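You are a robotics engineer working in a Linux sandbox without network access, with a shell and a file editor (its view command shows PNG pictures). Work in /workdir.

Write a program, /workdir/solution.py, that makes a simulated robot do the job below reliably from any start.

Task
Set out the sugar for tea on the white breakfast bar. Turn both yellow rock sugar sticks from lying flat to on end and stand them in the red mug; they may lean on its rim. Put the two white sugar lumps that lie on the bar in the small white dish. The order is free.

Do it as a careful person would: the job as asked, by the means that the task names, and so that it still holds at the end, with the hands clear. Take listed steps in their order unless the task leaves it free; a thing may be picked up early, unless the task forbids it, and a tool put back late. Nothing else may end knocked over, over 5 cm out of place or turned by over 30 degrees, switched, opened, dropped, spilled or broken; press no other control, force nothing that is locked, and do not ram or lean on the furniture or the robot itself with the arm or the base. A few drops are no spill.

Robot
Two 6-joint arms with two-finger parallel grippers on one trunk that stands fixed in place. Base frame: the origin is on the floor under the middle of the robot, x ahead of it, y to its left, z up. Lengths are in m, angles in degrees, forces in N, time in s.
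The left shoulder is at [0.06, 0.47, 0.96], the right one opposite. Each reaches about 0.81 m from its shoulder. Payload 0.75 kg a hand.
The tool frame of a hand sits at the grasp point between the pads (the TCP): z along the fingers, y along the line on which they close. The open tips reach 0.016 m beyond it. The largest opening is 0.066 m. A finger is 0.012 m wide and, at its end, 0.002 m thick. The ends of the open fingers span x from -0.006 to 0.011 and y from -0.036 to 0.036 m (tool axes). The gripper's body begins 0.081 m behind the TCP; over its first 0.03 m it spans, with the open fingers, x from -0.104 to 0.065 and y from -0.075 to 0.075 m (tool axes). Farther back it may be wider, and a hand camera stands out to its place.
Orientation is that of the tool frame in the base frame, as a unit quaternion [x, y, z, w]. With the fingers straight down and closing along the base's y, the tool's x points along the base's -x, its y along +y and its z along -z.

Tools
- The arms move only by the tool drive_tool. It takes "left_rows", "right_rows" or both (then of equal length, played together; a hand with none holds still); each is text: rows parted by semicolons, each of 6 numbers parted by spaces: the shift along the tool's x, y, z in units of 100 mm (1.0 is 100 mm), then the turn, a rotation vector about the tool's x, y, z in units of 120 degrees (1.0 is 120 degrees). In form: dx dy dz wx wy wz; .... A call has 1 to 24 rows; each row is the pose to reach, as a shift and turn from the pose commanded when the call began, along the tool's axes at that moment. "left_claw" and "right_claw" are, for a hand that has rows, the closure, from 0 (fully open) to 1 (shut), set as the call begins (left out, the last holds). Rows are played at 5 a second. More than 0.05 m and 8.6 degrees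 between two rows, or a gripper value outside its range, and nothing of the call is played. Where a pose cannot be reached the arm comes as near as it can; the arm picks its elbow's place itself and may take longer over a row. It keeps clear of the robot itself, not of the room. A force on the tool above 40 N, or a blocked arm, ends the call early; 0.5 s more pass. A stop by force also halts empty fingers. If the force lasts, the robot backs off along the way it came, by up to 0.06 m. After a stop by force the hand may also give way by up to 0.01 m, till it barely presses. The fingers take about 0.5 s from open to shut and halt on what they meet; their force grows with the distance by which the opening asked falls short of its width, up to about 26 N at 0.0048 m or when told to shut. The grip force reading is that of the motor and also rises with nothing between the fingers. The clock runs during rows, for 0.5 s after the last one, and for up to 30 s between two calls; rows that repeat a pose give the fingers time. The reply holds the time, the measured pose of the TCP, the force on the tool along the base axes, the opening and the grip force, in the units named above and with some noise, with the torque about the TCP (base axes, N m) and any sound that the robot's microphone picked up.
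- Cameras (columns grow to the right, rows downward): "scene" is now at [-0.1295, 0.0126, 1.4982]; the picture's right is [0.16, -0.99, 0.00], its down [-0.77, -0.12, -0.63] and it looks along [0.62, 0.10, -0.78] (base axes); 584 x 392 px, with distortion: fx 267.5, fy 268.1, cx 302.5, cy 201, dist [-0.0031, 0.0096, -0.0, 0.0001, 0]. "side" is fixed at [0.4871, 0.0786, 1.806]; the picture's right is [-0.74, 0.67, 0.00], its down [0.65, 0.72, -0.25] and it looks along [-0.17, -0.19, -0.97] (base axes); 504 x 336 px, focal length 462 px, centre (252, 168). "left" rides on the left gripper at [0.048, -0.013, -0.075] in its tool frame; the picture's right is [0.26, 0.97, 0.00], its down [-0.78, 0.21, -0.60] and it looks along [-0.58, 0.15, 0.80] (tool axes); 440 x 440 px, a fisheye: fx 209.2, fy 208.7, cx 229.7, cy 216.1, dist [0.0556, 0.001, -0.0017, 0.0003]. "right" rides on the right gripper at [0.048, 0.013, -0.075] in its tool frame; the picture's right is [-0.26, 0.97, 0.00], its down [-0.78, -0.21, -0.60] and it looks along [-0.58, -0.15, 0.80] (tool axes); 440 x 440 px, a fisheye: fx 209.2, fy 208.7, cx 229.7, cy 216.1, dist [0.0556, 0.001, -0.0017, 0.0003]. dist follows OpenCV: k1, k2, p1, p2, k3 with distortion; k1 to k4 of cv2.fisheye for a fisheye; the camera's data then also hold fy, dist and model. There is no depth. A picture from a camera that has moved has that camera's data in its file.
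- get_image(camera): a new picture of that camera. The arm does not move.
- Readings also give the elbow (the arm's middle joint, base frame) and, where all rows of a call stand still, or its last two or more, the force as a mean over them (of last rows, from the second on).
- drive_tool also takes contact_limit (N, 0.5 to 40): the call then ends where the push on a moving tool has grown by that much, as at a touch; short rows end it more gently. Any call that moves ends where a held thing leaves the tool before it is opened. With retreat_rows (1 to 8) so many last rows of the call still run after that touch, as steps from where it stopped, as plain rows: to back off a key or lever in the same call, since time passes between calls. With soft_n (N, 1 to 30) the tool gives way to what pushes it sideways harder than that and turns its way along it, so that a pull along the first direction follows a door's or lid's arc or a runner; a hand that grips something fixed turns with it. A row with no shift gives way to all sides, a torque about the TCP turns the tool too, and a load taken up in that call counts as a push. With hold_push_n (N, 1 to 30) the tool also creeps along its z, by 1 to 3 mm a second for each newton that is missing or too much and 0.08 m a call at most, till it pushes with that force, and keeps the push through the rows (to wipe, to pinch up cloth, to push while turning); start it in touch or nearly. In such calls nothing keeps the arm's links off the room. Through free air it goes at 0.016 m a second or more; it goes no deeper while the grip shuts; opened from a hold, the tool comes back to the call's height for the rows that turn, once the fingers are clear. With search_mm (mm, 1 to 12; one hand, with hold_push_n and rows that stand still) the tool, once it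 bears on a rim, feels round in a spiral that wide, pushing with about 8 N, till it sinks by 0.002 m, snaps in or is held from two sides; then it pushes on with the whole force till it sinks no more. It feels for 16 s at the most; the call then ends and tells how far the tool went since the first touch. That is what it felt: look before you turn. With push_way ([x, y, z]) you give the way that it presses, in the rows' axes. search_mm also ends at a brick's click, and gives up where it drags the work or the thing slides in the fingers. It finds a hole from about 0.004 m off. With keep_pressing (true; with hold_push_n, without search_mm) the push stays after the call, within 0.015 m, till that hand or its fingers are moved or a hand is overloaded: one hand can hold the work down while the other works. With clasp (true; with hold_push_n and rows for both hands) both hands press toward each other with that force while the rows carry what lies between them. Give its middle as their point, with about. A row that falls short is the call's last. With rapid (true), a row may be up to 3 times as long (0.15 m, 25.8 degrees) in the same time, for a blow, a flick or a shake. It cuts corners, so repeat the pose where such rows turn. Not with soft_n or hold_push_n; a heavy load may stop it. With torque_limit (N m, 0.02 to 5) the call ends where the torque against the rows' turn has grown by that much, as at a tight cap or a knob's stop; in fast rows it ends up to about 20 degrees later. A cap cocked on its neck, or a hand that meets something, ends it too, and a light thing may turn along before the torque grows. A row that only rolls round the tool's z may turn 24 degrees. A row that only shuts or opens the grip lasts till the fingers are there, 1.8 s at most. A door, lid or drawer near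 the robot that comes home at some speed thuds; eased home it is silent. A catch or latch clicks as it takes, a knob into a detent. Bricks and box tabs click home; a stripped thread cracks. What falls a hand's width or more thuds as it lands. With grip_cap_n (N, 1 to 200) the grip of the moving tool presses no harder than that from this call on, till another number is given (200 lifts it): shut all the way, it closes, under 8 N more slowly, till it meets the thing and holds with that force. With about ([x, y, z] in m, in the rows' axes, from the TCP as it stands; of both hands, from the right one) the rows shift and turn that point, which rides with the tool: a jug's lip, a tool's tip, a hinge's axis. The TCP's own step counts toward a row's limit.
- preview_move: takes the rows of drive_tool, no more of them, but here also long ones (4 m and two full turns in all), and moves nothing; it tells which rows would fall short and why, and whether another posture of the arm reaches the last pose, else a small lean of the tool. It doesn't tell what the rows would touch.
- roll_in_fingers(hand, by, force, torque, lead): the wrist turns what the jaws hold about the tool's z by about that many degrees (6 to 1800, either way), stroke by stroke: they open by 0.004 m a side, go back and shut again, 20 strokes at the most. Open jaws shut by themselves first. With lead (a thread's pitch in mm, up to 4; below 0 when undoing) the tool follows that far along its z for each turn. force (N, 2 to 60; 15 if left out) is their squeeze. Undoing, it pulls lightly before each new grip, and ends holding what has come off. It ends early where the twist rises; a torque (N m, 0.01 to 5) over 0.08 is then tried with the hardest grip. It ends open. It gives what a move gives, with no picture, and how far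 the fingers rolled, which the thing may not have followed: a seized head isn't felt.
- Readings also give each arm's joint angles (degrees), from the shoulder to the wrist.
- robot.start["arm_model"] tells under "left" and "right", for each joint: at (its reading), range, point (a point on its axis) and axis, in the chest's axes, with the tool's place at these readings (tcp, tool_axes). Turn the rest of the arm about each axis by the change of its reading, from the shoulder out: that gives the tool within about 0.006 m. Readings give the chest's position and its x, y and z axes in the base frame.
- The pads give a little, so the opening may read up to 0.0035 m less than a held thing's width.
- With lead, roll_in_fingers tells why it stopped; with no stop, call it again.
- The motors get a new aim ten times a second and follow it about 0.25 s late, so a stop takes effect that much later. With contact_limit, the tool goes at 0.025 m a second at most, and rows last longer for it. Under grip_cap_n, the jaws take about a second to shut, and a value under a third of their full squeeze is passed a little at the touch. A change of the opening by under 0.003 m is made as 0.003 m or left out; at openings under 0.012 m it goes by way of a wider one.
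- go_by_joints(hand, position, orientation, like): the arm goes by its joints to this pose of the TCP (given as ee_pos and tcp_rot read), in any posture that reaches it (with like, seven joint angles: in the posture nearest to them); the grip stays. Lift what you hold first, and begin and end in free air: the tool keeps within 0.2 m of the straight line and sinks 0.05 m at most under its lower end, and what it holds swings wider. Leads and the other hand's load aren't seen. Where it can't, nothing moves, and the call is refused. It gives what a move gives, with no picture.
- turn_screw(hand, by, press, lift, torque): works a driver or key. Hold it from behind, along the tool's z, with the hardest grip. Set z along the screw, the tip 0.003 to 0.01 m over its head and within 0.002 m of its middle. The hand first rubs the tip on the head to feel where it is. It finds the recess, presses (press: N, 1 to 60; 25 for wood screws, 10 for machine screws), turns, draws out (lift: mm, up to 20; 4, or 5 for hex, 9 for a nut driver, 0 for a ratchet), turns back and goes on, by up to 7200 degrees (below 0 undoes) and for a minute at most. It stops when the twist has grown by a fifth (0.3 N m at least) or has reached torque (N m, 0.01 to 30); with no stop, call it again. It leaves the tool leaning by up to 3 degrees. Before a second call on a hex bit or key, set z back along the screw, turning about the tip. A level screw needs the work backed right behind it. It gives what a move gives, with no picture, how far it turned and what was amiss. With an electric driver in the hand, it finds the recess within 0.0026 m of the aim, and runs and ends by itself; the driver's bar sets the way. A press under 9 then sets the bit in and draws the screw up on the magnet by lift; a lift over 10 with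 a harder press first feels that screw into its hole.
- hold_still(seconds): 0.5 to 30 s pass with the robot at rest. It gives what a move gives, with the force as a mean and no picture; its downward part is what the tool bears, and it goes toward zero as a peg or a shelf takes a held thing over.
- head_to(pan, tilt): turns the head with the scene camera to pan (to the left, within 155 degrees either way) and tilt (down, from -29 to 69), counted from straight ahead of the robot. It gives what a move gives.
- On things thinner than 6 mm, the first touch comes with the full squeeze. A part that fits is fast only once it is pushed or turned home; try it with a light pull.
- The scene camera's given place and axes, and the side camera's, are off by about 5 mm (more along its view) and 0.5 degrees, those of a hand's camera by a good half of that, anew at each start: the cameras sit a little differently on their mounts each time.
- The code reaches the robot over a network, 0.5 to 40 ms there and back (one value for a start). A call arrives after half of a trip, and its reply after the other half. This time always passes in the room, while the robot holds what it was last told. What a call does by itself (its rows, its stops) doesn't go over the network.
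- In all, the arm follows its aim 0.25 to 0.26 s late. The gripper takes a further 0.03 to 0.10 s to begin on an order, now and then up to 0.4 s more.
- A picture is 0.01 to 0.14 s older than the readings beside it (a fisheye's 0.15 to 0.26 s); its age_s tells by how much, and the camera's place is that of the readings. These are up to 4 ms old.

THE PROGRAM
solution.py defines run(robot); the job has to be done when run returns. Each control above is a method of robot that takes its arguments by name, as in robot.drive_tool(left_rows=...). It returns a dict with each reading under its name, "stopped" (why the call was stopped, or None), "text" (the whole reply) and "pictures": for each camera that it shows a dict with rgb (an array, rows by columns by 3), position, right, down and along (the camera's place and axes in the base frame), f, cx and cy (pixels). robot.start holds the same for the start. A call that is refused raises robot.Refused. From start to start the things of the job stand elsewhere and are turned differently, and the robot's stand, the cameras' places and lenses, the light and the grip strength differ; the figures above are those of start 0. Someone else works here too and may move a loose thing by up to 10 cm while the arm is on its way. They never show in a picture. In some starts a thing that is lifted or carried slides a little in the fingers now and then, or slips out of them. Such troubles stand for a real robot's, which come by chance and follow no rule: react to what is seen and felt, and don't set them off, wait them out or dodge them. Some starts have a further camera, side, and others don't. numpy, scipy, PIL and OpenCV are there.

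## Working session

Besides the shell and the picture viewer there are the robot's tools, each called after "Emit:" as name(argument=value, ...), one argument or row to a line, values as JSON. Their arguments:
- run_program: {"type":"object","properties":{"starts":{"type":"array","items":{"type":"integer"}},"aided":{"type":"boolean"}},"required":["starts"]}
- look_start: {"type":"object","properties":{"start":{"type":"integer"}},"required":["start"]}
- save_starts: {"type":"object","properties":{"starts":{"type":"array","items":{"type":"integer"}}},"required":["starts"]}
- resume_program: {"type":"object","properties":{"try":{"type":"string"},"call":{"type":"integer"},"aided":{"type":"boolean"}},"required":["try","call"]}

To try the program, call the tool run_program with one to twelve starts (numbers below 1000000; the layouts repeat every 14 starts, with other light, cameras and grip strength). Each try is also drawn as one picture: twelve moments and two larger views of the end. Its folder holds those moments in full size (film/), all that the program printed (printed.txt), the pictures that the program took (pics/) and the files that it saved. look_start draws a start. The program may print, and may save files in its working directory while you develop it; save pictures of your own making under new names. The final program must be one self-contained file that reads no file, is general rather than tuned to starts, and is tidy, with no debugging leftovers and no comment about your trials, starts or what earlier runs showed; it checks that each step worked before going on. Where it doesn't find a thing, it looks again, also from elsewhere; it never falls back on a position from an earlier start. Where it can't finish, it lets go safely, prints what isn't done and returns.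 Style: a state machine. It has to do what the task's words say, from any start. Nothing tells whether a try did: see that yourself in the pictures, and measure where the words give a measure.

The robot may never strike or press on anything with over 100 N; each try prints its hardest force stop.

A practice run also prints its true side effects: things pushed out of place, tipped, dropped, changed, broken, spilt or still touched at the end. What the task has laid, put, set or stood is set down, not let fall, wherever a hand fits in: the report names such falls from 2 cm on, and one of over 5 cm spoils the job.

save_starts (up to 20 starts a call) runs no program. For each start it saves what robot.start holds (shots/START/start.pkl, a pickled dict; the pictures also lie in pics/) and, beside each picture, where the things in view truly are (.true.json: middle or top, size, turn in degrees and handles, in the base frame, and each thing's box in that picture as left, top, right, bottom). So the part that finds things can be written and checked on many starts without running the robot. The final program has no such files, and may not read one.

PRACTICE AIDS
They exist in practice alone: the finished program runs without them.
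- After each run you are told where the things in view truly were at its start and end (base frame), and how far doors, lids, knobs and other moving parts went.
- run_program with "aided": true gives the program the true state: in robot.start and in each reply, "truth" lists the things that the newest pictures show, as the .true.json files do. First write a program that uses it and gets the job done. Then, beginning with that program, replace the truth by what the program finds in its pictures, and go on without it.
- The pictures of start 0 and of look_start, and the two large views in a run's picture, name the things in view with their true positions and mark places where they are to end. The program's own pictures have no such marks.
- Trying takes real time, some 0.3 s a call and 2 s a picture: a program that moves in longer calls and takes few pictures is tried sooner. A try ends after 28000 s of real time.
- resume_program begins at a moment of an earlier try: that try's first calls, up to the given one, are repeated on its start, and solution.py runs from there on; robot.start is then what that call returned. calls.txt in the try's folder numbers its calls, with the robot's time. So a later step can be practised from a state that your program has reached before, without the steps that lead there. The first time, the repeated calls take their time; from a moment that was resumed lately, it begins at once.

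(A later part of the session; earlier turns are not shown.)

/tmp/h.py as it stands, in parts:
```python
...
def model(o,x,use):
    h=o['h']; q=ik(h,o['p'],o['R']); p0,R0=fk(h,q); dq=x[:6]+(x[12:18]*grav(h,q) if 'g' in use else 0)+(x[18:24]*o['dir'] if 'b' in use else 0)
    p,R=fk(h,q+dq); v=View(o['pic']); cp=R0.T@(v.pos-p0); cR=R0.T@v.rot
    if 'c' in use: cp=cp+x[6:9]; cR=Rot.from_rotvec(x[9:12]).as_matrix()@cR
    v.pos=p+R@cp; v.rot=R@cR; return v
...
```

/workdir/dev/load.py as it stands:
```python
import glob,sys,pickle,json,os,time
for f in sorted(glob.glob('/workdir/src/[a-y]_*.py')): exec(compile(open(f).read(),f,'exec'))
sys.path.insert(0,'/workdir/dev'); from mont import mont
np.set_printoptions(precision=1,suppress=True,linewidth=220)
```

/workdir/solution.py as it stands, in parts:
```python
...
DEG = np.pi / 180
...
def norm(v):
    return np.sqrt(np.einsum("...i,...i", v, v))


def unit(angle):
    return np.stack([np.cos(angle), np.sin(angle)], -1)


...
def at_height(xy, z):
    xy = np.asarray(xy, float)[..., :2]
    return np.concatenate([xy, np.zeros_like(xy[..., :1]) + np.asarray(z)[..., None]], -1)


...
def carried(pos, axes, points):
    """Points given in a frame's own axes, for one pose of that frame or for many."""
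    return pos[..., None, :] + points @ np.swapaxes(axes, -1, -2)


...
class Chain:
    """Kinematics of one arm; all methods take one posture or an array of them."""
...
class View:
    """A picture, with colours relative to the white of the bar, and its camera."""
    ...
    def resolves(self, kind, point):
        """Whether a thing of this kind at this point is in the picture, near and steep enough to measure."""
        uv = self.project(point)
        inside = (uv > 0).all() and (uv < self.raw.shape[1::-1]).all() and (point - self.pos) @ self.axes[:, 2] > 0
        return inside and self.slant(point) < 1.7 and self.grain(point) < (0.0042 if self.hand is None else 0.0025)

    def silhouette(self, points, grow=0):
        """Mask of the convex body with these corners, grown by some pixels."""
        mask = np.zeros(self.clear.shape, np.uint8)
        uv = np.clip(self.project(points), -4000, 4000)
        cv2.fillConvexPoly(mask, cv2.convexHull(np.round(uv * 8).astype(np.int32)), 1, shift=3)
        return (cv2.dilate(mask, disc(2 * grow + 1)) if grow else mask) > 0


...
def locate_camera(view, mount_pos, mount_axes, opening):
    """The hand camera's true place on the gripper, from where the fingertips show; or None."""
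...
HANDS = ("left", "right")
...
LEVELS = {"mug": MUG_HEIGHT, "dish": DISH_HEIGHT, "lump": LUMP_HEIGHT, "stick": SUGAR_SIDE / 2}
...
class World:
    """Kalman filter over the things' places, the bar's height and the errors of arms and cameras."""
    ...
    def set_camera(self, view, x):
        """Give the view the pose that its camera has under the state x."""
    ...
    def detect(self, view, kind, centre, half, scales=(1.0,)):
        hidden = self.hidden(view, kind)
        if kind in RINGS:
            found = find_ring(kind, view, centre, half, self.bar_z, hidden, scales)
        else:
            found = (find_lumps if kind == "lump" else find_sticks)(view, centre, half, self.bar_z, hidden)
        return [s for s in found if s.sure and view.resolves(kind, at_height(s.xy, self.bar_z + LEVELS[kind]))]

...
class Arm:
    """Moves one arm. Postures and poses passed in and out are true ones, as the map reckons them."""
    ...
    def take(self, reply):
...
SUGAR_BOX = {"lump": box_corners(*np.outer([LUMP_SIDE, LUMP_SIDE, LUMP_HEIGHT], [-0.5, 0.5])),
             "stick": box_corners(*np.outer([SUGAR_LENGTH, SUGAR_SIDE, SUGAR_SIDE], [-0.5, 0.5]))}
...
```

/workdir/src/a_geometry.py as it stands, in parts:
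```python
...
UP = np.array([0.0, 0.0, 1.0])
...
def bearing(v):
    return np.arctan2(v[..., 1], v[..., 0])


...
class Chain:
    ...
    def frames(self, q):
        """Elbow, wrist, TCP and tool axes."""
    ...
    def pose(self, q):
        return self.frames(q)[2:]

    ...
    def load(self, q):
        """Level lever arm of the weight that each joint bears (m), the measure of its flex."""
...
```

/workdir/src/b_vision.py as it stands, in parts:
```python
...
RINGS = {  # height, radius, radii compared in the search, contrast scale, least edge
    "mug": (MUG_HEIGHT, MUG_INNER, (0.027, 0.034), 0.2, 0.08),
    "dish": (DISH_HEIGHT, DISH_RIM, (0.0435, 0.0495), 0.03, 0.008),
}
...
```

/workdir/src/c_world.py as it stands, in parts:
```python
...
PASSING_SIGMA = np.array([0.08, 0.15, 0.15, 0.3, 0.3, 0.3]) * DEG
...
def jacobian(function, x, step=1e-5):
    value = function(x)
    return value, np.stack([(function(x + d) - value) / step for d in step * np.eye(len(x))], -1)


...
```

View /tmp/m.png

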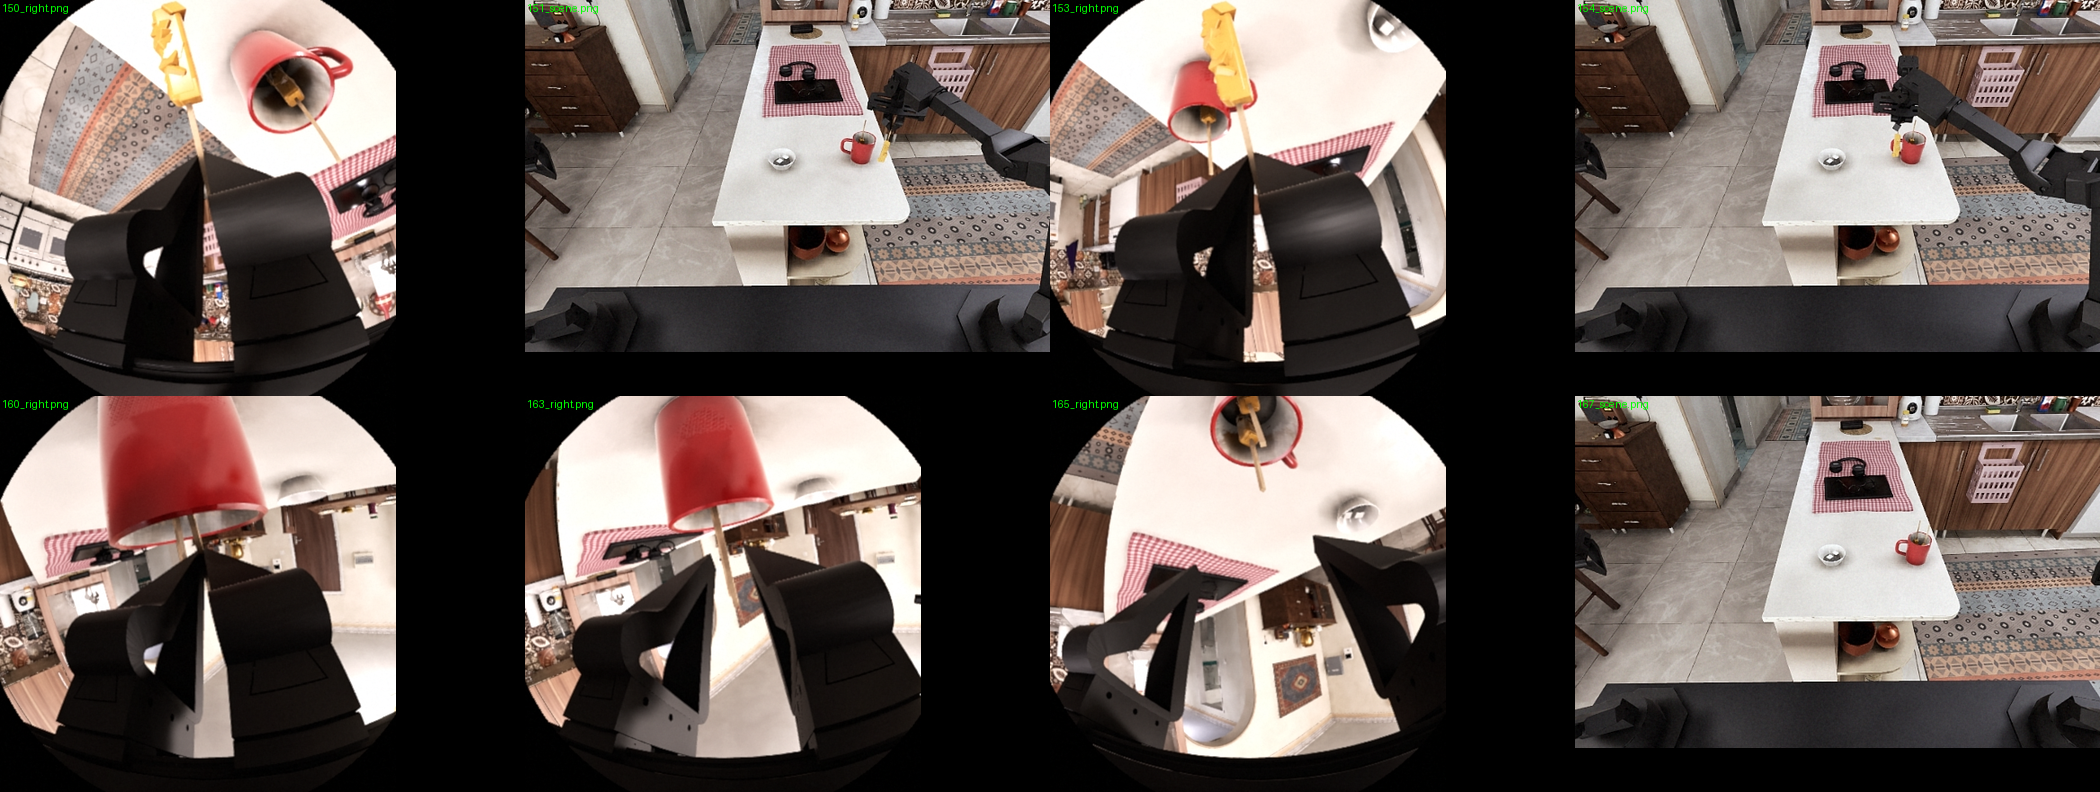

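```bash
cd /workdir && cat > /tmp/a.py <<'E'
exec(open('/workdir/dev/load.py').read())
for s in range(6):
    log=[e for e in pickle.load(open(f'runs/011_start{s}/log.pkl','rb')) if e[0]=='drive_tool']
    print('start',s)
    for i,(name,k,r) in enumerate(log):
        hand='left' if 'left_rows' in k else 'right'
        rows=k[hand+'_rows'].split(';')
        if len(rows)==5 and hand+'_claw' in k and len(set(rows))==1:
            p=log[i-1][2]; pp=log[i-2][2]
            f=lambda r:np.array(r[hand+'_ee_pos'])*1000
            q=lambda r:np.delete(np.array(r[hand+'_joint angles']),2)
            print('  ','grip' if 'grip_cap_n' in k else 'open',k.get('grip_cap_n',''),'prev rows',len(log[i-1][1][hand+'_rows'].split(';')),'drift',f(r)-f(p),'dq',q(r)-q(p),'F',np.array(p[hand+'_contact_force']),np.array(r[hand+'_contact_force']))
E
OMP_NUM_THREADS=1 python3 /tmp/a.py | cut -c1-220
```

```text
start 0
   grip 15 prev rows 2 drift [-4.5 -1.5 -0.2] dq [ 0.4 -0.1  0.1  0.3  0.2 -0.2] F [-0.4  1.6  5.8] [ 4.8 -8.5  9.7]
   open  prev rows 2 drift [ 0.   0.3 -1. ] dq [-0.1  0.1  0.   0.1  0.  -0.2] F [ 0.4 -1.2  5.2] [-6.6  5.   2.9]
   grip 15 prev rows 9 drift [ 1.4  0.5 -0.6] dq [-0.2  0.1  0.1  0.4 -0.2 -0.6] F [-0.5  1.2  4.4] [ 2.5 -0.6  6.5]
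   open  prev rows 2 drift [ 1.1  2.7 -4.7] dq [-0.2  0.4  0.2 -0.3  0.   0. ] F [ 7.7 -9.4 12.6] [ 0.8 -0.2  6.1]
   grip 200 prev rows 2 drift [ 0.  -0.2 -0.9] dq [-0.1  0.   0.2  0.  -0.2  0. ] F [2.9 4.6 6.4] [5.5 6.9 8.1]
   open  prev rows 10 drift [ 0.  -0.1 -0.2] dq [-0.1  0.   0.   0.   0.   0. ] F [10.1  8.9  4.4] [2.3 2.6 2.5]
   grip 200 prev rows 2 drift [-0.6  0.5  0.4] dq [ 0.1  0.  -0.1  0.   0.1  0.1] F [ -5.8 -13.3  -2.5] [ -5.  -10.9   0.4]
   open  prev rows 20 drift [ 0.  -0.1 -0.1] dq [ 0.   0.   0.  -0.1  0.1  0.1] F [ 1.6 -1.7  5.9] [-2.4  0.9 -0.9]
   grip 200 prev rows 2 drift [ 0.  -0.4  0. ] dq [ 0.   0.   0.1  0.   0.  -0.1] F [4.6 8.1 2.4] [4.2 7.2 2.6]
   open  prev rows 2 drift [0.2 0.  0.3] dq [0.  0.1 0.  0.  0.1 0. ] F [-13.6  -1.4  -0.8] [-2.1  1.7 -0.7]
start 1
   grip 15 prev rows 2 drift [ 0.6  0.  -1. ] dq [-0.1  0.   0.2  0.  -0.5 -0.3] F [ 0.2 -2.6  6.8] [-2.6 -0.3  5.9]
   open  prev rows 2 drift [0.1 0.5 0.9] dq [-0.1 -0.1  0.   0.  -0.1  0. ] F [-12.8   7.7   0.6] [ 8.9 -5.6  0.2]
   grip 15 prev rows 2 drift [-3.1 -1.8 -0.2] dq [ 0.2  0.1 -0.1  0.2  0.4 -0.5] F [-10.8  13.7  -2.6] [-10.9  12.5  -0.6]
   open  prev rows 2 drift [ 0.  -0.4  0.9] dq [ 0.   0.1 -0.2  0.   0.1  0. ] F [ 6.5 -4.4  7. ] [-9.2  4.5 -1.9]
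   grip 200 prev rows 2 drift [-0.4 -0.9 -1.1] dq [0.  0.  0.  0.  0.3 0.1] F [1.  2.8 3.8] [-1.5 -2.   5.2]
   open  prev rows 2 drift [ 0.5 -1.9 -2.3] dq [ 0.   0.1 -0.1 -2.1  0.1  1.9] F [4.7 1.7 4.4] [-16.7  -5.3   0.9]
   grip 200 prev rows 2 drift [ 0.3 -0.8  0.1] dq [ 0.   0.1 -0.1 -0.2  0.3  0. ] F [2.5 4.6 8.4] [-15.1 -19.1   1.6]
   open  prev rows 10 drift [-0.2 -0.3 -1.2] dq [ 0.1  0.2  0.  -0.1  0.   0.1] F [2.7 4.7 5.9] [-2.6 -5.8  2. ]
   grip 200 prev rows 9 drift [ 0.1 -0.2 -0.4] dq [ 0.   0.   0.  -0.1 -0.1  0. ] F [4.8 2.1 6.1] [0.5 0.5 5.8]
   open  prev rows 2 drift [ 0.  -0.3 -1. ] dq [ 0.   0.   0.1  0.   0.1 -0.2] F [4.2 4.3 6. ] [-1.8  0.5  4. ]
start 2
   grip 15 prev rows 2 drift [-2.1 -1.1 -0.3] dq [0.1 0.  0.  0.3 0.2 0. ] F [ 0.5 -2.   5. ] [-1.3 -1.9  7. ]
   open  prev rows 2 drift [ 0.3  0.8 -1.7] dq [-0.1  0.   0.1  0.2 -0.1 -0.2] F [ 4.4 -5.3  7. ] [ 3.3 -4.   5.6]
   grip 15 prev rows 2 drift [ 1.  -1.  -0.2] dq [-0.1  0.1  0.  -0.1  0.   0.1] F [-22.  -15.   -2.3] [-5.7 -4.5  3.6]
   open  prev rows 2 drift [-0.4  0.4  0.1] dq [0.  0.  0.  0.2 0.  0. ] F [12.3 11.5  7.6] [1.  1.2 4. ]
   grip 200 prev rows 2 drift [ 0.1 -0.1 -0.3] dq [-0.1  0.   0.   0.   0.   0. ] F [-4.8 -2.8  2.8] [-2.4 -1.2  4.2]
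   open  prev rows 2 drift [-0.5  0.  -1.9] dq [ 0.   0.1  0.4  0.2 -0.3 -0.6] F [2.3 2.9 7.7] [2.3 3.5 8.6]
   grip 200 prev rows 2 drift [ 0.1 -0.1 -0.6] dq [ 0.1  0.   0.2 -0.3 -0.2 -0.1] F [2.  2.8 5.6] [1.7 0.6 6.3]
   open  prev rows 2 drift [-0.7  0.8 -1.6] dq [ 0.1  0.1  0.1 -0.1 -0.1  0. ] F [ 4.7 -0.8  5.5] [-2.4 -2.3  4.1]
   grip 200 prev rows 2 drift [-0.2 -0.1 -0.3] dq [ 0.   0.   0.1  0.   0.  -0.1] F [2.1 3.3 6. ] [-0.9 -0.4  4.6]
   open  prev rows 2 drift [ 0.2 -0.1 -1.3] dq [ 0.2  0.   0.1 -0.3 -0.4  0.3] F [3.2 0.1 5.3] [1.  0.2 4.5]
start 3
   grip 15 prev rows 2 drift [-2.4 -0.9 -0.2] dq [0.1 0.  0.1 0.4 0.3 0. ] F [ 9.2 -7.4  9.4] [-5.9  6.4  3.6]
   open  prev rows 10 drift [-0.1 -0.1 -2.1] dq [ 0.   0.1  0.3 -0.1 -0.4  0. ] F [-8.7  8.   0.3] [ 6.4 -5.   4.1]
   grip 15 prev rows 2 drift [-3.4 -1.3 -0.1] dq [ 0.3 -0.2  0.2  0.   0.1 -0.2] F [ 12.6 -11.1  12.3] [-3.8  0.9  6.2]
   open  prev rows 2 drift [ 0.2 -0.3  0. ] dq [-0.1  0.   0.   0.1 -0.1 -0.1] F [-18.2  13.2  -2.4] [-3.1  1.   1.9]
   grip 200 prev rows 9 drift [ 1.  -0.3 -0.6] dq [ 0.   0.   0.1  0.1 -0.4  0.1] F [2.9 1.8 5.5] [ 5.4 -0.1  7. ]
   open  prev rows 2 drift [0.1 0.2 0.9] dq [ 0.   0.1 -0.1 -0.2  0.   0.1] F [-11.   -9.6  -0.4] [-9.7 -8.   0.2]
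   grip 200 prev rows 2 drift [ 0.1  0.6 -0.1] dq [ 0.1  0.  -0.1  0.  -0.1  0. ] F [-13.   -6.9  -2.1] [-1.1 -1.6  0.1]
   open  prev rows 2 drift [ 0.  -0.5 -1.2] dq [ 0.   0.1  0.1 -0.2 -0.1  0.1] F [3.1 1.6 5.6] [-1.5 -2.5  3. ]
   grip 200 prev rows 2 drift [-0.2  0.  -0.4] dq [ 0.1  0.   0.   0.   0.  -0.4] F [2.  0.5 4.8] [-1.  -1.7  5. ]
   open  prev rows 2 drift [ 0.3  0.5 -1.7] dq [ 0.1  0.1 -0.1 -0.1 -0.1 -0.1] F [-6.6 -3.5  5.1] [-6.3 -2.8  1.7]
start 4
   grip 15 prev rows 9 drift [-0.9 -0.3 -1.7] dq [ 0.   0.   0.3  0.3 -0.2 -0.1] F [1.1 3.  6. ] [-2.5 -2.9  3.1]
   open  prev rows 2 drift [-1.1 -0.3 -2.2] dq [ 0.   0.   0.4  0.1 -0.2 -0.2] F [2.2 0.7 5.1] [-1.4 -1.6  3. ]
   grip 15 prev rows 9 drift [-0.7  0.  -0.5] dq [0.  0.1 0.  0.2 0.  0. ] F [2.6 4.1 5.8] [-1.8 -1.9  4.4]
   open  prev rows 2 drift [0.  0.1 0.8] dq [ 0.1  0.  -0.1 -0.2  0.2  0. ] F [-4.4 -5.5  1.6] [-17.1 -15.6  -3.3]
   grip 200 prev rows 2 drift [-0.6  0.  -2.4] dq [ 0.   0.   0.3  0.1 -0.5 -0.4] F [2.6 0.5 6. ] [1.6 0.7 5.2]
   open  prev rows 2 drift [-0.2 -0.1 -1. ] dq [ 0.   0.   0.1 -0.2  0.   0. ] F [ 2.7 -1.2  3.7] [-2.4  0.4  3.7]
   grip 200 prev rows 9 drift [-0.1  0.  -0.2] dq [0. 0. 0. 0. 0. 0.] F [2.8 5.7 4.8] [-3.9 -7.   3.3]
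   open  prev rows 2 drift [-0.6  0.1 -2.8] dq [ 0.1  0.2  0.  -0.4  0.   0.3] F [-1.2 -2.8  4.9] [-3.4  0.5  2.9]
start 5
   grip 15 prev rows 2 drift [-3.4  3.7 -0.2] dq [ 0.5  0.   0.1  0.4 -0.3  0.1] F [3.7 0.4 8.5] [0.3 5.1 7.2]
   open  prev rows 2 drift [-0.1  0.2 -0.3] dq [0. 0. 0. 0. 0. 0.] F [-2.5 -1.4  5.1] [2.1 1.5 0.4]
   grip 15 prev rows 2 drift [-4.6  2.2  0. ] dq [0.4 0.  0.2 0.4 0.2 0.1] F [ 9.2  6.7 16.1] [-6.  -8.3  8.8]
   open  prev rows 2 drift [0.  0.2 0.2] dq [ 0.   0.   0.1  0.  -0.1  0.1] F [7.1 4.  7.1] [3.5 2.2 0.8]
   grip 200 prev rows 2 drift [-0.1  0.1  0. ] dq [0. 0. 0. 0. 0. 0.] F [ 2.  -0.5  9.6] [ 0.4 -0.8  4.1]
   open  prev rows 2 drift [0.1 0.  0.2] dq [0. 0. 0. 0. 0. 0.] F [-2.1  0.5  0.2] [-2.4  1.  -1.6]
   grip 200 prev rows 9 drift [ 0.  -0.4 -0.3] dq [ 0.   0.1  0.   0.1  0.1 -0.3] F [0.1 1.1 3.9] [-6.9 -5.8  0.6]
   open  prev rows 2 drift [ 0.   0.  -0.1] dq [-0.1  0.   0.   0.   0.  -0.1] F [1.4 2.2 5.7] [-1.5 -0.9 -1.2]
```

```bash
cd /workdir && cat > /tmp/a.py <<'E'
exec(open('/workdir/dev/load.py').read())
for s,a,b in [(0,11,16),(5,11,16),(5,36,44),(3,35,40),(0,45,53)]:
    log=[e for e in pickle.load(open(f'runs/011_start{s}/log.pkl','rb')) if e[0] not in('note',)]
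    print('start',s)
    for n in range(a,b+1):
        name,k,r=log[n]
        if name!='drive_tool': continue
        hand='left' if 'left_rows' in k else 'right'
        rows=np.array([[float(v) for v in t.split()] for t in k[hand+'_rows'].split(';')])
        ax=Rotation.from_quat(r[hand+'_tcp_rot']).as_matrix()
        print('  ',n,len(rows),'cmd step world',ax@rows[-1,:3]*100,'turn',ax@rows[-1,3:]*120,'pos',np.array(r[hand+'_ee_pos'])*1000,'q',np.delete(np.array(r[hand+'_joint angles']),2),'F',np.array(r[hand+'_contact_force']),r[hand+'_grip_width'])
E
OMP_NUM_THREADS=1 python3 /tmp/a.py | cut -c1-220
```

```text
start 0
   11 2 cmd step world [ -4.    0.5 -20.5] turn [0.5 0.1 0.2] pos [394.7  15.5 945.4] q [ 52.6  37.   57.3   2.9  75.1 -30. ] F [ 3.5 -2.5  5.8] 0.038
   12 9 cmd step world [ -1.   -0.7 -30. ] turn [-0.   0.  -0.3] pos [393.8  15.3 915.5] q [ 52.8  37.8  61.6   2.9  69.9 -30. ] F [ 1.7 -0.4  5.1] 0.038
   13 2 cmd step world [-1.3  1.  -1.1] turn [ 0.4  0.2 -0.3] pos [393.6  15.3 914.4] q [ 52.8  37.8  61.8   2.7  69.8 -30. ] F [-0.4  1.6  5.8] 0.038
   14 5 cmd step world [0. 0. 0.] turn [0. 0. 0.] pos [389.1  13.8 914.2] q [ 53.2  37.7  61.9   3.   70.  -30.2] F [ 4.8 -8.5  9.7] 0.0187
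   16 6 cmd step world [ 3.3 -0.5 61.5] turn [-2.  -1.4  0.8] pos [391.7  15.5 947.6] q [ 53.   37.   56.9   2.4  76.  -29.5] F [ 1.2 -1.2 -8.9] 0.0187
start 5
   11 2 cmd step world [  2.4  -0.7 -13.2] turn [ 0.1 -0.5 -0. ] pos [ 355.9 -103.4  939.3] q [51.3 19.4 87.2 -0.5 65.3  4.9] F [0.8 3.1 7. ] 0.038
   12 9 cmd step world [ -0.   -0.5 -29.9] turn [-0.  -0.  -0.3] pos [ 355.9 -104.7  910.6] q [51.2 20.8 90.9 -0.5 60.   5.3] F [-0.2  1.6  5.4] 0.038
   13 2 cmd step world [-0.9  0.4 -1.5] turn [-0.1 -0.2  0.2] pos [ 356.  -105.3  909.1] q [51.2 21.  90.9 -0.9 59.9  5.5] F [3.7 0.4 8.5] 0.038
   14 5 cmd step world [0. 0. 0.] turn [0. 0. 0.] pos [ 352.6 -101.6  908.9] q [51.7 21.  91.  -0.5 59.6  5.6] F [0.3 5.1 7.2] 0.0186
   16 6 cmd step world [ 2.9  1.7 58.4] turn [ 1.6 -1.3  0.2] pos [ 355.7 -103.4  945.3] q [51.4 19.1 86.5 -0.7 66.4  5.3] F [ -1.3  -0.6 -10.1] 0.0186
start 5
   36 2 cmd step world [ -1.4  -2.4 -20. ] turn [-0.7  0.3 -0.3] pos [368.8 -34.4 939.6] q [ 52.5  33.2  64.7   6.1  75.7 -35.3] F [3.  3.3 5.8] 0.0377
   37 9 cmd step world [ -0.7  -0.1 -29.9] turn [ 0.2  0.2 -0.1] pos [368.5 -34.6 909.4] q [ 52.5  34.5  68.4   6.1  70.9 -35.6] F [5.4 5.3 9. ] 0.0375
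   38 2 cmd step world [ 0.7 -0.8 -1.7] turn [ 0.1  0.2 -0.2] pos [368.8 -34.6 909.4] q [ 52.3  34.5  68.4   6.6  70.8 -36. ] F [ 7.5  8.  12.7] 0.038
   39 2 cmd step world [-1.5  0.4 -1.8] turn [-0.3 -0.2 -0.1] pos [368.9 -34.7 909.3] q [ 52.3  34.4  68.6   6.6  70.6 -35.8] F [ 9.8  9.6 14.9] 0.038
   40 2 cmd step world [-0.8  0.  -1.6] turn [-0.1 -0.   0.4] pos [368.8 -34.8 909.4] q [ 52.4  34.3  68.8   6.3  70.4 -35.6] F [ 5.1  3.9 13.7] 0.038
   41 2 cmd step world [-1.3  0.6 -1.6] turn [0.1 0.2 0.1] pos [368.8 -34.7 909.4] q [ 52.4  34.1  69.    6.3  70.1 -36. ] F [ 9.2  6.7 16.1] 0.038
   42 5 cmd step world [0. 0. 0.] turn [0. 0. 0.] pos [364.2 -32.5 909.4] q [ 52.8  34.1  69.2   6.7  70.3 -35.9] F [-6.  -8.3  8.8] 0.0184
   44 6 cmd step world [ 5.8  0.7 65.5] turn [ 1.8 -1.5 -0.4] pos [367.  -33.8 942.9] q [ 52.5  33.4  63.7   6.5  77.1 -35.3] F [ 2.5  2.8 -7.6] 0.0184
start 3
   35 2 cmd step world [ -1.2   0.6 -20.4] turn [ 0.3  0.3 -0.2] pos [457.    0.6 945. ] q [ 46.2  43.4  47.9  11.7  70.  -36.6] F [ 2.6 -3.8  5.4] 0.0384
   36 9 cmd step world [ -0.5  -0.4 -29.9] turn [-0.1  0.1  0. ] pos [456.3  -0.7 915.4] q [ 46.2  44.3  51.9  12.7  65.4 -37.5] F [ 3.6 -3.5  5.2] 0.0384
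   37 2 cmd step world [ 0.9  1.2 -1.1] turn [ 0.4 -0.4 -0.1] pos [456.5  -0.6 914.9] q [ 46.2  44.2  52.3  12.7  65.  -37.6] F [ 12.6 -11.1  12.3] 0.0388
   38 5 cmd step world [0. 0. 0.] turn [0. 0. 0.] pos [453.1  -1.9 914.8] q [ 46.5  44.   52.5  12.7  65.1 -37.8] F [-3.8  0.9  6.2] 0.017
   40 6 cmd step world [ 1.7  0.4 63.2] turn [-1.7 -1.4  0.5] pos [457.6  -0.4 957.4] q [ 46.2  43.7  44.9  11.6  72.6 -36.1] F [-7.5  6.1 -8.2] 0.017
start 0
   46 7 cmd step world [-60.3 -49.7 -60.7] turn [  1.    0.2 -20.8] pos [482.4  92.1 963.4] q [42.4 36.1 55.6 -1.8 76.3 -0.2] F [ 2.6 -1.8  6.5] 0.0182
   47 11 cmd step world [  0.1  -0.4 -37.5] turn [ 0.  -0.  -0.2] pos [480.5  92.1 926.5] q [42.5 36.5 61.9 -1.8 69.4 -0.4] F [ 1.5 -2.1  6. ] 0.0182
   48 2 cmd step world [ 2.3  2.8 -3.4] turn [ 0.2 -0.1  0.2] pos [480.8  92.  926.1] q [42.5 36.5 62.  -1.8 69.2 -0.4] F [ 5.5 -4.9  9.4] 0.0182
   49 2 cmd step world [ 0.6  1.3 -3. ] turn [0.1 0.1 0.1] pos [481.5  91.8 924.6] q [42.5 36.6 62.2 -1.9 68.8 -0.4] F [ 7.5 -9.2 14.6] 0.0186
   50 2 cmd step world [-0.6  2.  -1.7] turn [0.4 0.4 0.1] pos [480.7  92.4 922.9] q [42.5 36.5 62.6 -1.9 68.6 -0.5] F [ 7.7 -9.4 12.6] 0.0184
   52 5 cmd step world [0. 0. 0.] turn [0. 0. 0.] pos [481.8  95.1 918.2] q [42.3 36.9 62.8 -2.2 68.6 -0.5] F [ 0.8 -0.2  6.1] 0.0271
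   53 6 cmd step world [ 0.7 -3.7 64.7] turn [-1.8 -1.7  0.2] pos [483.5  94.4 958.1] q [42.3 36.7 55.5 -2.2 76.6 -0.6] F [-1.4  0.2 -7.4] 0.0274
```

```bash
cd /workdir && sed -i 's/for s,a,b in .*/for s,a,b in [(3,124,135)]:/' /tmp/a.py && OMP_NUM_THREADS=1 python3 /tmp/a.py | cut -c1-220; python3 - <<'E'
import pickle,numpy as np
log=[e for e in pickle.load(open('/workdir/runs/011_start3/log.pkl','rb')) if e[0]!='note']
for n in (126,127,132,135,137,139):
    print(n,[(e['name'][:9],e.get('centre',e.get('top')),e['yaw'],e.get('tilt')) for e in log[n][2]['truth'] if 'stick' in e['name'] or 'mug' in e['name']])
from scipy.spatial.transform import Rotation
print(Rotation.from_quat(log[131][2]['right_tcp_rot']).as_matrix().round(2))
E
```

```text
start 3
   125 13 cmd step world [-66.4 120.3   3.6] turn [ -4.9 -14.   19.3] pos [ 529.  -157.1 1084.4] q [ 40.9  26.8  52.8 -21.3  77.3  53.3] F [-15.4 -17.3 -10.7] 0.002
   128 21 cmd step world [ 82.2 -35.9  60.1] turn [ 16.3 -35.8  55.6] pos [ 576.6 -245.1 1109.8] q [ 10.1  12.2  88.6  69.5  44.2 -75.2] F [16.1  4.   2.8] 0.002
   129 19 cmd step world [   5.2   -1.7 -109.4] turn [-0.5  1.3 -1.2] pos [ 580.6 -247.9 1019.1] q [ 10.1  17.8  99.1  88.2  39.6 -99.5] F [4.7 0.6 6.7] 0.002
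   130 2 cmd step world [1.6 3.1 2.6] turn [-0.3 -0.7  0.1] pos [ 581.  -247.9 1019. ] q [ 10.2  17.8  99.1  88.3  39.3 -99.7] F [-2.7 -2.6  3.2] 0.002
   131 2 cmd step world [ 0.4  1.4 -0.3] turn [-0.2 -0.2 -0. ] pos [ 581.  -246.7 1018.8] q [ 10.4  17.8  99.1  88.3  39.  -99.9] F [-6.6 -3.5  5.1] 0.002
   133 5 cmd step world [0. 0. 0.] turn [0. 0. 0.] pos [ 581.3 -246.2 1017.1] q [  10.5   17.9   99.    88.2   38.9 -100. ] F [-6.3 -2.8  1.7] 0.018
   134 6 cmd step world [-28.3 -36.4  31.6] turn [ 0.7 -1.   0.5] pos [ 556.8 -279.9 1033.7] q [  6.   11.9 104.4  85.3  43.5 -99.1] F [14.7  3.4 -2.8] 0.018
126 [('rock suga', [0.52, -0.146, 1.056], 84.0, 63), ('mug', [0.594, -0.219, 0.901], 78.0, None), ('rock suga', [0.608, -0.215, 0.97], 97.0, 90), ('mug', [0.598, -0.201, 0.938], 78.0, 0)]
127 [('rock suga', [0.52, -0.146, 1.056], 84.0, 63), ('mug', [0.594, -0.219, 0.901], 78.0, None), ('rock suga', [0.608, -0.215, 0.97], 97.0, 90), ('mug', [0.598, -0.201, 0.938], 78.0, 0)]
132 [('rock suga', [0.569, -0.23, 0.97], 146.0, 75), ('mug', [0.569, -0.232, 0.901], 83.0, None), ('rock suga', [0.587, -0.224, 0.97], 97.0, 88), ('mug', [0.572, -0.214, 0.938], 83.0, 0)]
135 [('rock suga', [0.559, -0.247, 0.97], 143.0, 90), ('mug', [0.569, -0.232, 0.901], 83.0, None), ('rock suga', [0.584, -0.225, 0.97], 97.0, 90), ('mug', [0.572, -0.214, 0.938], 83.0, 0)]
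137 [('rock suga', [0.559, -0.247, 0.97], 143.0, 90), ('mug', [0.569, -0.232, 0.901], 83.0, None), ('rock suga', [0.584, -0.225, 0.97], 97.0, 90), ('mug', [0.572, -0.214, 0.938], 83.0, 0)]
139 [('rock suga', [0.559, -0.247, 0.97], 143.0, 90), ('mug', [0.569, -0.232, 0.901], 83.0, None), ('rock suga', [0.584, -0.225, 0.97], 97.0, 90)]
[[-0.31 -0.77  0.56]
 [-0.22  0.63  0.74]
 [-0.92  0.11 -0.37]]
```

```bash
cd /workdir && cp solution.py /tmp/solution_keep.py && python3 - <<'E'
import pickle
log=[e for e in pickle.load(open('/workdir/runs/011_start3/log.pkl','rb')) if e[0]!='note']
k=log[129][1]
src='''
import numpy as np
from scipy.spatial.transform import Rotation as R
ROWS=%r
def run(robot):
    rows=np.array([[float(v) for v in t.split()] for t in ROWS.split(';')])
    P=[(r[:3]/10,R.from_rotvec(r[3:]*np.radians(120)).as_matrix()) for r in rows]
    cur=(np.zeros(3),np.eye(3))
    def show():
        r=robot.get_image(camera='right')
        print('   ',[(e['name'][:4],e.get('centre',e.get('top')),e['yaw'],e.get('tilt')) for e in r['truth'] if 'stick' in e['name'] or 'top' in e])
    show()
    for a,b in [(0,3),(3,5),(5,7),(7,9),(9,12),(12,15),(15,19)]:
        t=';'.join(' '.join('%%.5f'%%v for v in np.r_[(p-cur[0])@cur[1]*10,R.from_matrix(cur[1].T@m).as_rotvec()/np.radians(120)]) for p,m in P[a:b])
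        r=robot.drive_tool(right_rows=t); cur=P[b-1]
        print(b,r['right_ee_pos'],r['right_contact_force'])
        show()
''' % k['right_rows']
open('solution.py','w').write(src)
print(k.keys())
E
sed -n 126,131p runs/011_start3/calls.txt
```

```text
dict_keys(['right_rows'])
126 221.5 s get_image
127 221.6 s get_image
128 227.4 s drive_tool
129 231.8 s drive_tool
130 232.8 s drive_tool
131 233.7 s drive_tool
```

Emit:
resume_program(
  try="011_start3",
  call=128,
  aided=true,
)

```text
start 3: the program ran to its end; ended at 235 s after 15 calls; force stops 0; side effects: nabat is still touched; nabat is still touched; picture: runs/012_start3/film.png
truly, at the start (base frame, m): rock sugar stick middle [0.483, -0.229, 0.903], turned 159.0 degrees; mug top [0.594, -0.219, 0.901], turned 78.0 degrees; rock sugar stick middle [0.39, -0.193, 0.903], turned 8.0 degrees; sugar lump middle [0.439, 0.073, 0.902], turned -174.0 degrees; ground walnut dish middle [0.573, 0.048, 0.911], turned 101.0 degrees; sugar lump middle [0.46, 0.005, 0.902], turned -82.0 degrees; mug middle [0.598, -0.201, 0.938], turned 78.0 degrees
truly, at the end (base frame, m): rock sugar stick middle [0.567, -0.231, 0.97], turned 144.0 degrees; mug top [0.575, -0.233, 0.901], turned 77.0 degrees; rock sugar stick middle [0.576, -0.252, 0.97], turned 153.0 degrees; sugar lump middle [0.584, 0.036, 0.906], turned -129.0 degrees; ground walnut dish middle [0.57, 0.049, 0.911], turned 102.0 degrees; sugar lump middle [0.564, 0.055, 0.906], turned -41.0 degrees; mug middle [0.579, -0.215, 0.938], turned 77.0 degrees; tea caddy lid middle [0.495, -0.165, 0.592], turned -90.0 degrees
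    [('rock', [0.573, -0.225, 1.059], 145.0, 90), ('mug', [0.594, -0.219, 0.901], 78.0, None), ('rock', [0.608, -0.215, 0.97], 97.0, 90)]
3 [0.5756, -0.2463, 1.0997] [4.7, -0.3, 8.9]
    [('rock', [0.571, -0.226, 1.049], 144.0, 90), ('mug', [0.594, -0.219, 0.901], 78.0, None), ('rock', [0.608, -0.215, 0.97], 97.0, 90)]
5 [0.5767, -0.2473, 1.0995] [10.9, 2.3, 16.4]
    [('rock', [0.572, -0.226, 1.049], 143.0, 90), ('mug', [0.594, -0.219, 0.901], 78.0, None), ('rock', [0.608, -0.215, 0.97], 97.0, 90)]
7 [0.5782, -0.248, 1.0993] [10.7, 1.4, 21.2]
    [('rock', [0.573, -0.226, 1.049], 141.0, 90), ('mug', [0.594, -0.219, 0.901], 78.0, None), ('rock', [0.608, -0.215, 0.97], 97.0, 90)]
9 [0.5779, -0.2466, 1.0738] [1.7, -0.1, 2.9]
    [('rock', [0.568, -0.231, 1.024], 143.0, 76), ('mug', [0.588, -0.223, 0.91], 80.0, None), ('rock', [0.578, -0.243, 0.976], 103.0, 111)]
12 [0.5787, -0.2481, 1.0424] [2.7, -0.6, 5.3]
    [('rock', [0.568, -0.232, 0.993], 143.0, 76), ('mug', [0.575, -0.233, 0.901], 77.0, None), ('rock', [0.576, -0.252, 0.97], 154.0, 90)]
15 [0.5797, -0.2481, 1.024] [2.8, -0.7, 5.2]
    [('rock', [0.568, -0.231, 0.975], 144.0, 76), ('mug', [0.575, -0.233, 0.901], 77.0, None), ('rock', [0.576, -0.252, 0.97], 153.0, 90)]
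19 [0.5796, -0.2478, 1.0191] [1.5, 0.2, 6.7]
    [('rock', [0.567, -0.231, 0.97], 144.0, 76), ('mug', [0.575, -0.233, 0.901], 77.0, None), ('rock', [0.576, -0.252, 0.97], 153.0, 90)]
```

```bash
cd /workdir && cp /tmp/solution_keep.py solution.py && cat > dev/dataset.py <<'E'
exec(open('/workdir/dev/load.py').read())
def kind_of(e):
    n=e['name']
    return 'stick' if 'stick' in n else 'lump' if 'lump' in n else 'dish' if 'dish' in n else 'mug' if n=='mug' and 'top' in e else None
def true_xy(e):
    p=np.array(e.get('centre',e.get('top')),float)
    if kind_of(e)=='stick': return p[:2]+unit(np.radians(e['yaw']+90))*0.0385, np.radians(e['yaw']-90)
    return p[:2],np.radians(e['yaw'])
def views_of(d):
    log=pickle.load(open(d+'/log.pkl','rb')); start=log[0][2]
    W=World({h:Chain(start['arm_model'][h],start['chest position']) for h in HANDS})
    class R: pass
    R.start=start
    arms={h:Arm(R,W,h) for h in HANDS}; way={h:np.zeros(6) for h in HANDS}
    notes=[i for i,e in enumerate(log) if e[0]=='note']
    for i,(name,k,r) in enumerate(log):
        if name=='note':
            cam=log[i-1][1]['camera']; pic=log[i-1][2]['pictures'][cam]
            later=[j for j in notes if j>i]
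            a=arms.get(cam)
            v=View(pic,cam,a.read,a.read_pose,a.opening) if a else View(pic)
            for t,(pl,rest) in zip(W.things,k['things']): t.place,t.rest=pl,rest
            W.x=k['x'].copy(); W.set_camera(v,W.x)
            yield W,v,k,(log[later[0]][1] if later else k),log[i-1][2].get('truth'),(way[cam].copy() if a else None),arms
        elif name not in('start','get_image'):
            for h,a in arms.items():
                old=a.read; a.take(r); way[h]=np.where(np.abs(a.read-old)>0.5*DEG,np.sign(a.read-old),way[h])
if __name__=='__main__':
  out=[]
  for d in sys.argv[2:]:
    for W,v,k,nxt,truth,way,arms in views_of(d):
        if v.hand is None: continue
        W.x=nxt['x'].copy(); W.set_camera(v,W.x)
        if k['hold']:
            kind='lump' if k['piece']<4 else 'stick'
            v.held=v.silhouette(carried(*k['pose'],carried(*k['hold'][:2],SUGAR_BOX[kind]*[1.1,1.3,1.3])),2)
        S=[]
        for e in truth:
            kind=kind_of(e)
            if not kind or (kind in('stick','lump') and (e['centre'][2]>0.9035)): continue
            xy,yaw=true_xy(e)
            if kind in('stick','lump') and k['hold'] and norm(xy-(k['pose'][0]+k['pose'][1]@k['hold'][0])[:2])<0.02: continue
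            if not v.resolves(kind,at_height(xy,W.bar_z+LEVELS[kind])): continue
            f=[s for s in W.detect(v,kind,xy,0.02) if norm(s.xy-xy)<0.018]
            if f: S.append((kind,xy,yaw,f[0]))
        cam=locate_camera(v,*v.mount,v.opening) if v.opening>0.064 else None
        out.append(dict(run=d,n=k['n'],hand=v.hand,q=v.posture,way=way,mount=v.mount,cam=cam,chain=W.chains[v.hand].__dict__,S=[(a,b,c,s.__dict__) for a,b,c,s in S],held=k['hold'] is not None))
    print(d,len(out),sum(len(o['S']) for o in out),flush=True)
  pickle.dump(out,open(sys.argv[1],'wb'))
E
(OMP_NUM_THREADS=1 python3 dev/dataset.py /tmp/ds_a.pkl runs/011_start{0,1,2} & OMP_NUM_THREADS=1 python3 dev/dataset.py /tmp/ds_b.pkl runs/011_start{3,4,5}; wait)
```

```text
runs/011_start3 40 29
runs/011_start0 42 45
runs/011_start4 82 75
runs/011_start1 93 92
runs/011_start5 116 104
runs/011_start2 143 138
```

```bash
cd /workdir && cat > dev/fitmodel.py <<'E'
exec(open('/workdir/dev/load.py').read())
D=sum([pickle.load(open(f,'rb')) for f in sys.argv[1:]],[])
def mkchain(d):
    c=Chain.__new__(Chain); c.__dict__=d; return c
def roll_load(c,q):
    e,w,p,ax=c.frames(q); return np.cross(UP,ax[:,0])@ax[:,2]*c.sign
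def features(c,o,model):
    q=o['q']; L=np.r_[0,c.load(q),roll_load(c,q)*0.05]; F=[]; S=[]
    I=np.eye(6)
    for j,s in enumerate([0.6,0.8,0.9,2.2,1.7,3.5]): F.append(I[j]); S.append(s)
    if 'flex' in model:
        for j,s in zip(range(1,5),[1,1.5,4,4]): F.append(I[j]*L[j]); S.append(s*model['flex'])
    if 'roll' in model: F.append(I[5]*L[5]); S.append(model['roll'])
    if 'lash' in model:
        for j in range(3,6): F.append(I[j]*np.tanh(L[j]/model.get('eps',0.01))); S.append(model['lash'])
    if 'way' in model:
        for j in range(6): F.append(I[j]*o['way'][j]); S.append(model['way'])
    if 'gain' in model:
        for j in range(6): F.append(I[j]*(q[j]-[0.7,0.5,1.4,0,1,0][j])); S.append(model['gain'])
    if 'harm' in model:
        for j in range(6):
            for f in(np.sin,np.cos): F.append(I[j]*f(model.get('k',1)*q[j])); S.append(model['harm'])
    return np.array(F).T*np.array(S)*DEG
def resid(c,o,dq,shift,turn):
    pos,ax=c.pose(o['q']+dq); cp=pos+ax@(o['mount'][0]+shift); ca=ax@Rotation.from_rotvec(turn).as_matrix()@o['mount'][1]
    P=[]
    def plane(r,z):
        r=r@ca.T; return (cp+r*(z-cp[2])/r[...,2:])[...,:2]
    for kind,xy,yaw,s in o['S']:
        z=0.895+LEVELS[kind]; g=s['grain']
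        if kind in RINGS:
            out=plane(s['outline'],z)-xy; r=norm(out)-RINGS[kind][1]-(0.0005 if kind=='mug' else 0)
            A=np.c_[unit(bearing(out)),np.ones(len(out))]; u=np.linalg.lstsq(A,r,rcond=None)[0]
            P+=[u[0]/(0.0005+0.3*g),u[1]/(0.0005+0.3*g),u[2]/(0.0003+0.2*g)]
        elif kind=='lump': P+=list((plane(s['centre'],z)-xy)/(0.0005+0.4*g))
        else:
            out=plane(s['outline'],z)-xy; t=out@unit(yaw); r=out@unit(yaw+np.pi/2)
            P+=list((plane(s['centre'],z)-xy)/(0.0015+0.8*g))
            if len(t)>5:
                u=np.polyfit(t-t.mean(),r,1); P+=[u[1]/(0.0006+0.3*g),u[0]/(0.7*DEG+10*g)]
    if o['cam'] is not None: P+=list((o['mount'][0]+shift-o['cam'])/0.001)
    return np.array(P)
groups={}
for o in D:
    if o['S']: groups.setdefault((o['run'],o['hand']),[]).append(o)
groups={k:v for k,v in groups.items() if len(v)>=7}
# linearise once per group about the basic fit
LIN={}
for key,G in groups.items():
    c=mkchain(G[0]['chain']); base={'flex':1}
    def f(p): return np.r_[np.concatenate([resid(c,o,features(c,o,base)@p[:10],p[10:13]*0.003,np.zeros(3)) for o in G]),p]
    p=least_squares(f,np.zeros(13),loss='soft_l1').x
    L=[]
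    for o in G:
        x0=np.r_[features(c,o,base)@p[:10],p[10:13]*0.003,np.zeros(3)]
        r,J=jacobian(lambda x:resid(c,o,x[:6],x[6:9],x[9:]),x0)
        L.append((o,r-J@x0,J))
    LIN[key]=c,L
def evidence(model,passing,show=False):
    tot=0;n=0
    for key,(c,L) in LIN.items():
        A=np.concatenate([np.c_[J[:,:6]@features(c,o,model),J[:,6:9]*0.003,J[:,9:]*model.get('cam',0)*DEG] for o,r,J in L]); r=np.concatenate([r for o,r,J in L])
        K=A@A.T+np.eye(len(r)); i=0
        for o,rr,J in L:
            B=J[:,:6]*PASSING_SIGMA*passing; K[i:i+len(rr),i:i+len(rr)]+=B@B.T; i+=len(rr)
        a=np.linalg.solve(K,r); tot+=0.5*r@a+0.5*np.linalg.slogdet(K)[1]; n+=len(r)
        if show: print(key,len(L),'chi2/n %.2f'%(r@a/len(r)),(-A.T@a))
    return tot
if __name__=='__main__':
  for m in [{},{'flex':1},{'flex':2},{'flex':1,'cam':0.3},{'flex':1,'cam':1},{'flex':1,'roll':10},{'flex':1,'lash':0.3},{'flex':1,'lash':0.7},{'lash':0.7},{'flex':1,'lash':0.5,'eps':0.001},{'flex':1,'lash':0.5,'eps':0.03},{'flex':1,'way':0.15},{'flex':1,'way':0.4},{'flex':1,'gain':0.3},{'flex':1,'gain':1},{'flex':1,'harm':0.3},{'flex':1,'harm':0.3,'k':2}]:
    print(m,['%.1f'%evidence(m,p) for p in(0,0.5,1,1.5,2.2)])
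E
OMP_NUM_THREADS=1 python3 dev/fitmodel.py /tmp/ds_a.pkl /tmp/ds_b.pkl
```

```text
{} ['1000.5', '841.1', '878.3', '950.0', '1047.7']
{'flex': 1} ['958.9', '835.6', '879.9', '952.5', '1050.0']
{'flex': 2} ['968.5', '843.3', '886.8', '958.5', '1054.9']
{'flex': 1, 'cam': 0.3} ['901.2', '819.6', '873.9', '949.5', '1048.2']
{'flex': 1, 'cam': 1} ['897.4', '820.5', '874.5', '949.3', '1046.8']
{'flex': 1, 'roll': 10} ['958.9', '835.6', '879.9', '952.5', '1050.0']
{'flex': 1, 'lash': 0.3} ['958.4', '841.6', '885.0', '956.6', '1053.0']
{'flex': 1, 'lash': 0.7} ['966.9', '852.2', '894.9', '965.4', '1060.4']
{'lash': 0.7} ['981.7', '850.2', '892.0', '962.9', '1058.5']
{'flex': 1, 'lash': 0.5, 'eps': 0.001} ['977.2', '857.0', '897.5', '967.1', '1061.4']
{'flex': 1, 'lash': 0.5, 'eps': 0.03} ['965.6', '842.8', '885.8', '957.5', '1053.9']
{'flex': 1, 'way': 0.15} ['955.8', '862.4', '904.1', '971.5', '1063.5']
{'flex': 1, 'way': 0.4} ['1002.7', '905.7', '943.4', '1006.8', '1093.4']
{'flex': 1, 'gain': 0.3} ['905.9', '824.0', '880.4', '955.4', '1053.1']
{'flex': 1, 'gain': 1} ['924.7', '846.2', '902.4', '976.0', '1071.1']
{'flex': 1, 'harm': 0.3} ['900.7', '821.2', '876.9', '951.6', '1049.0']
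{'flex': 1, 'harm': 0.3, 'k': 2} ['895.9', '829.6', '886.3', '959.9', '1055.7']
```

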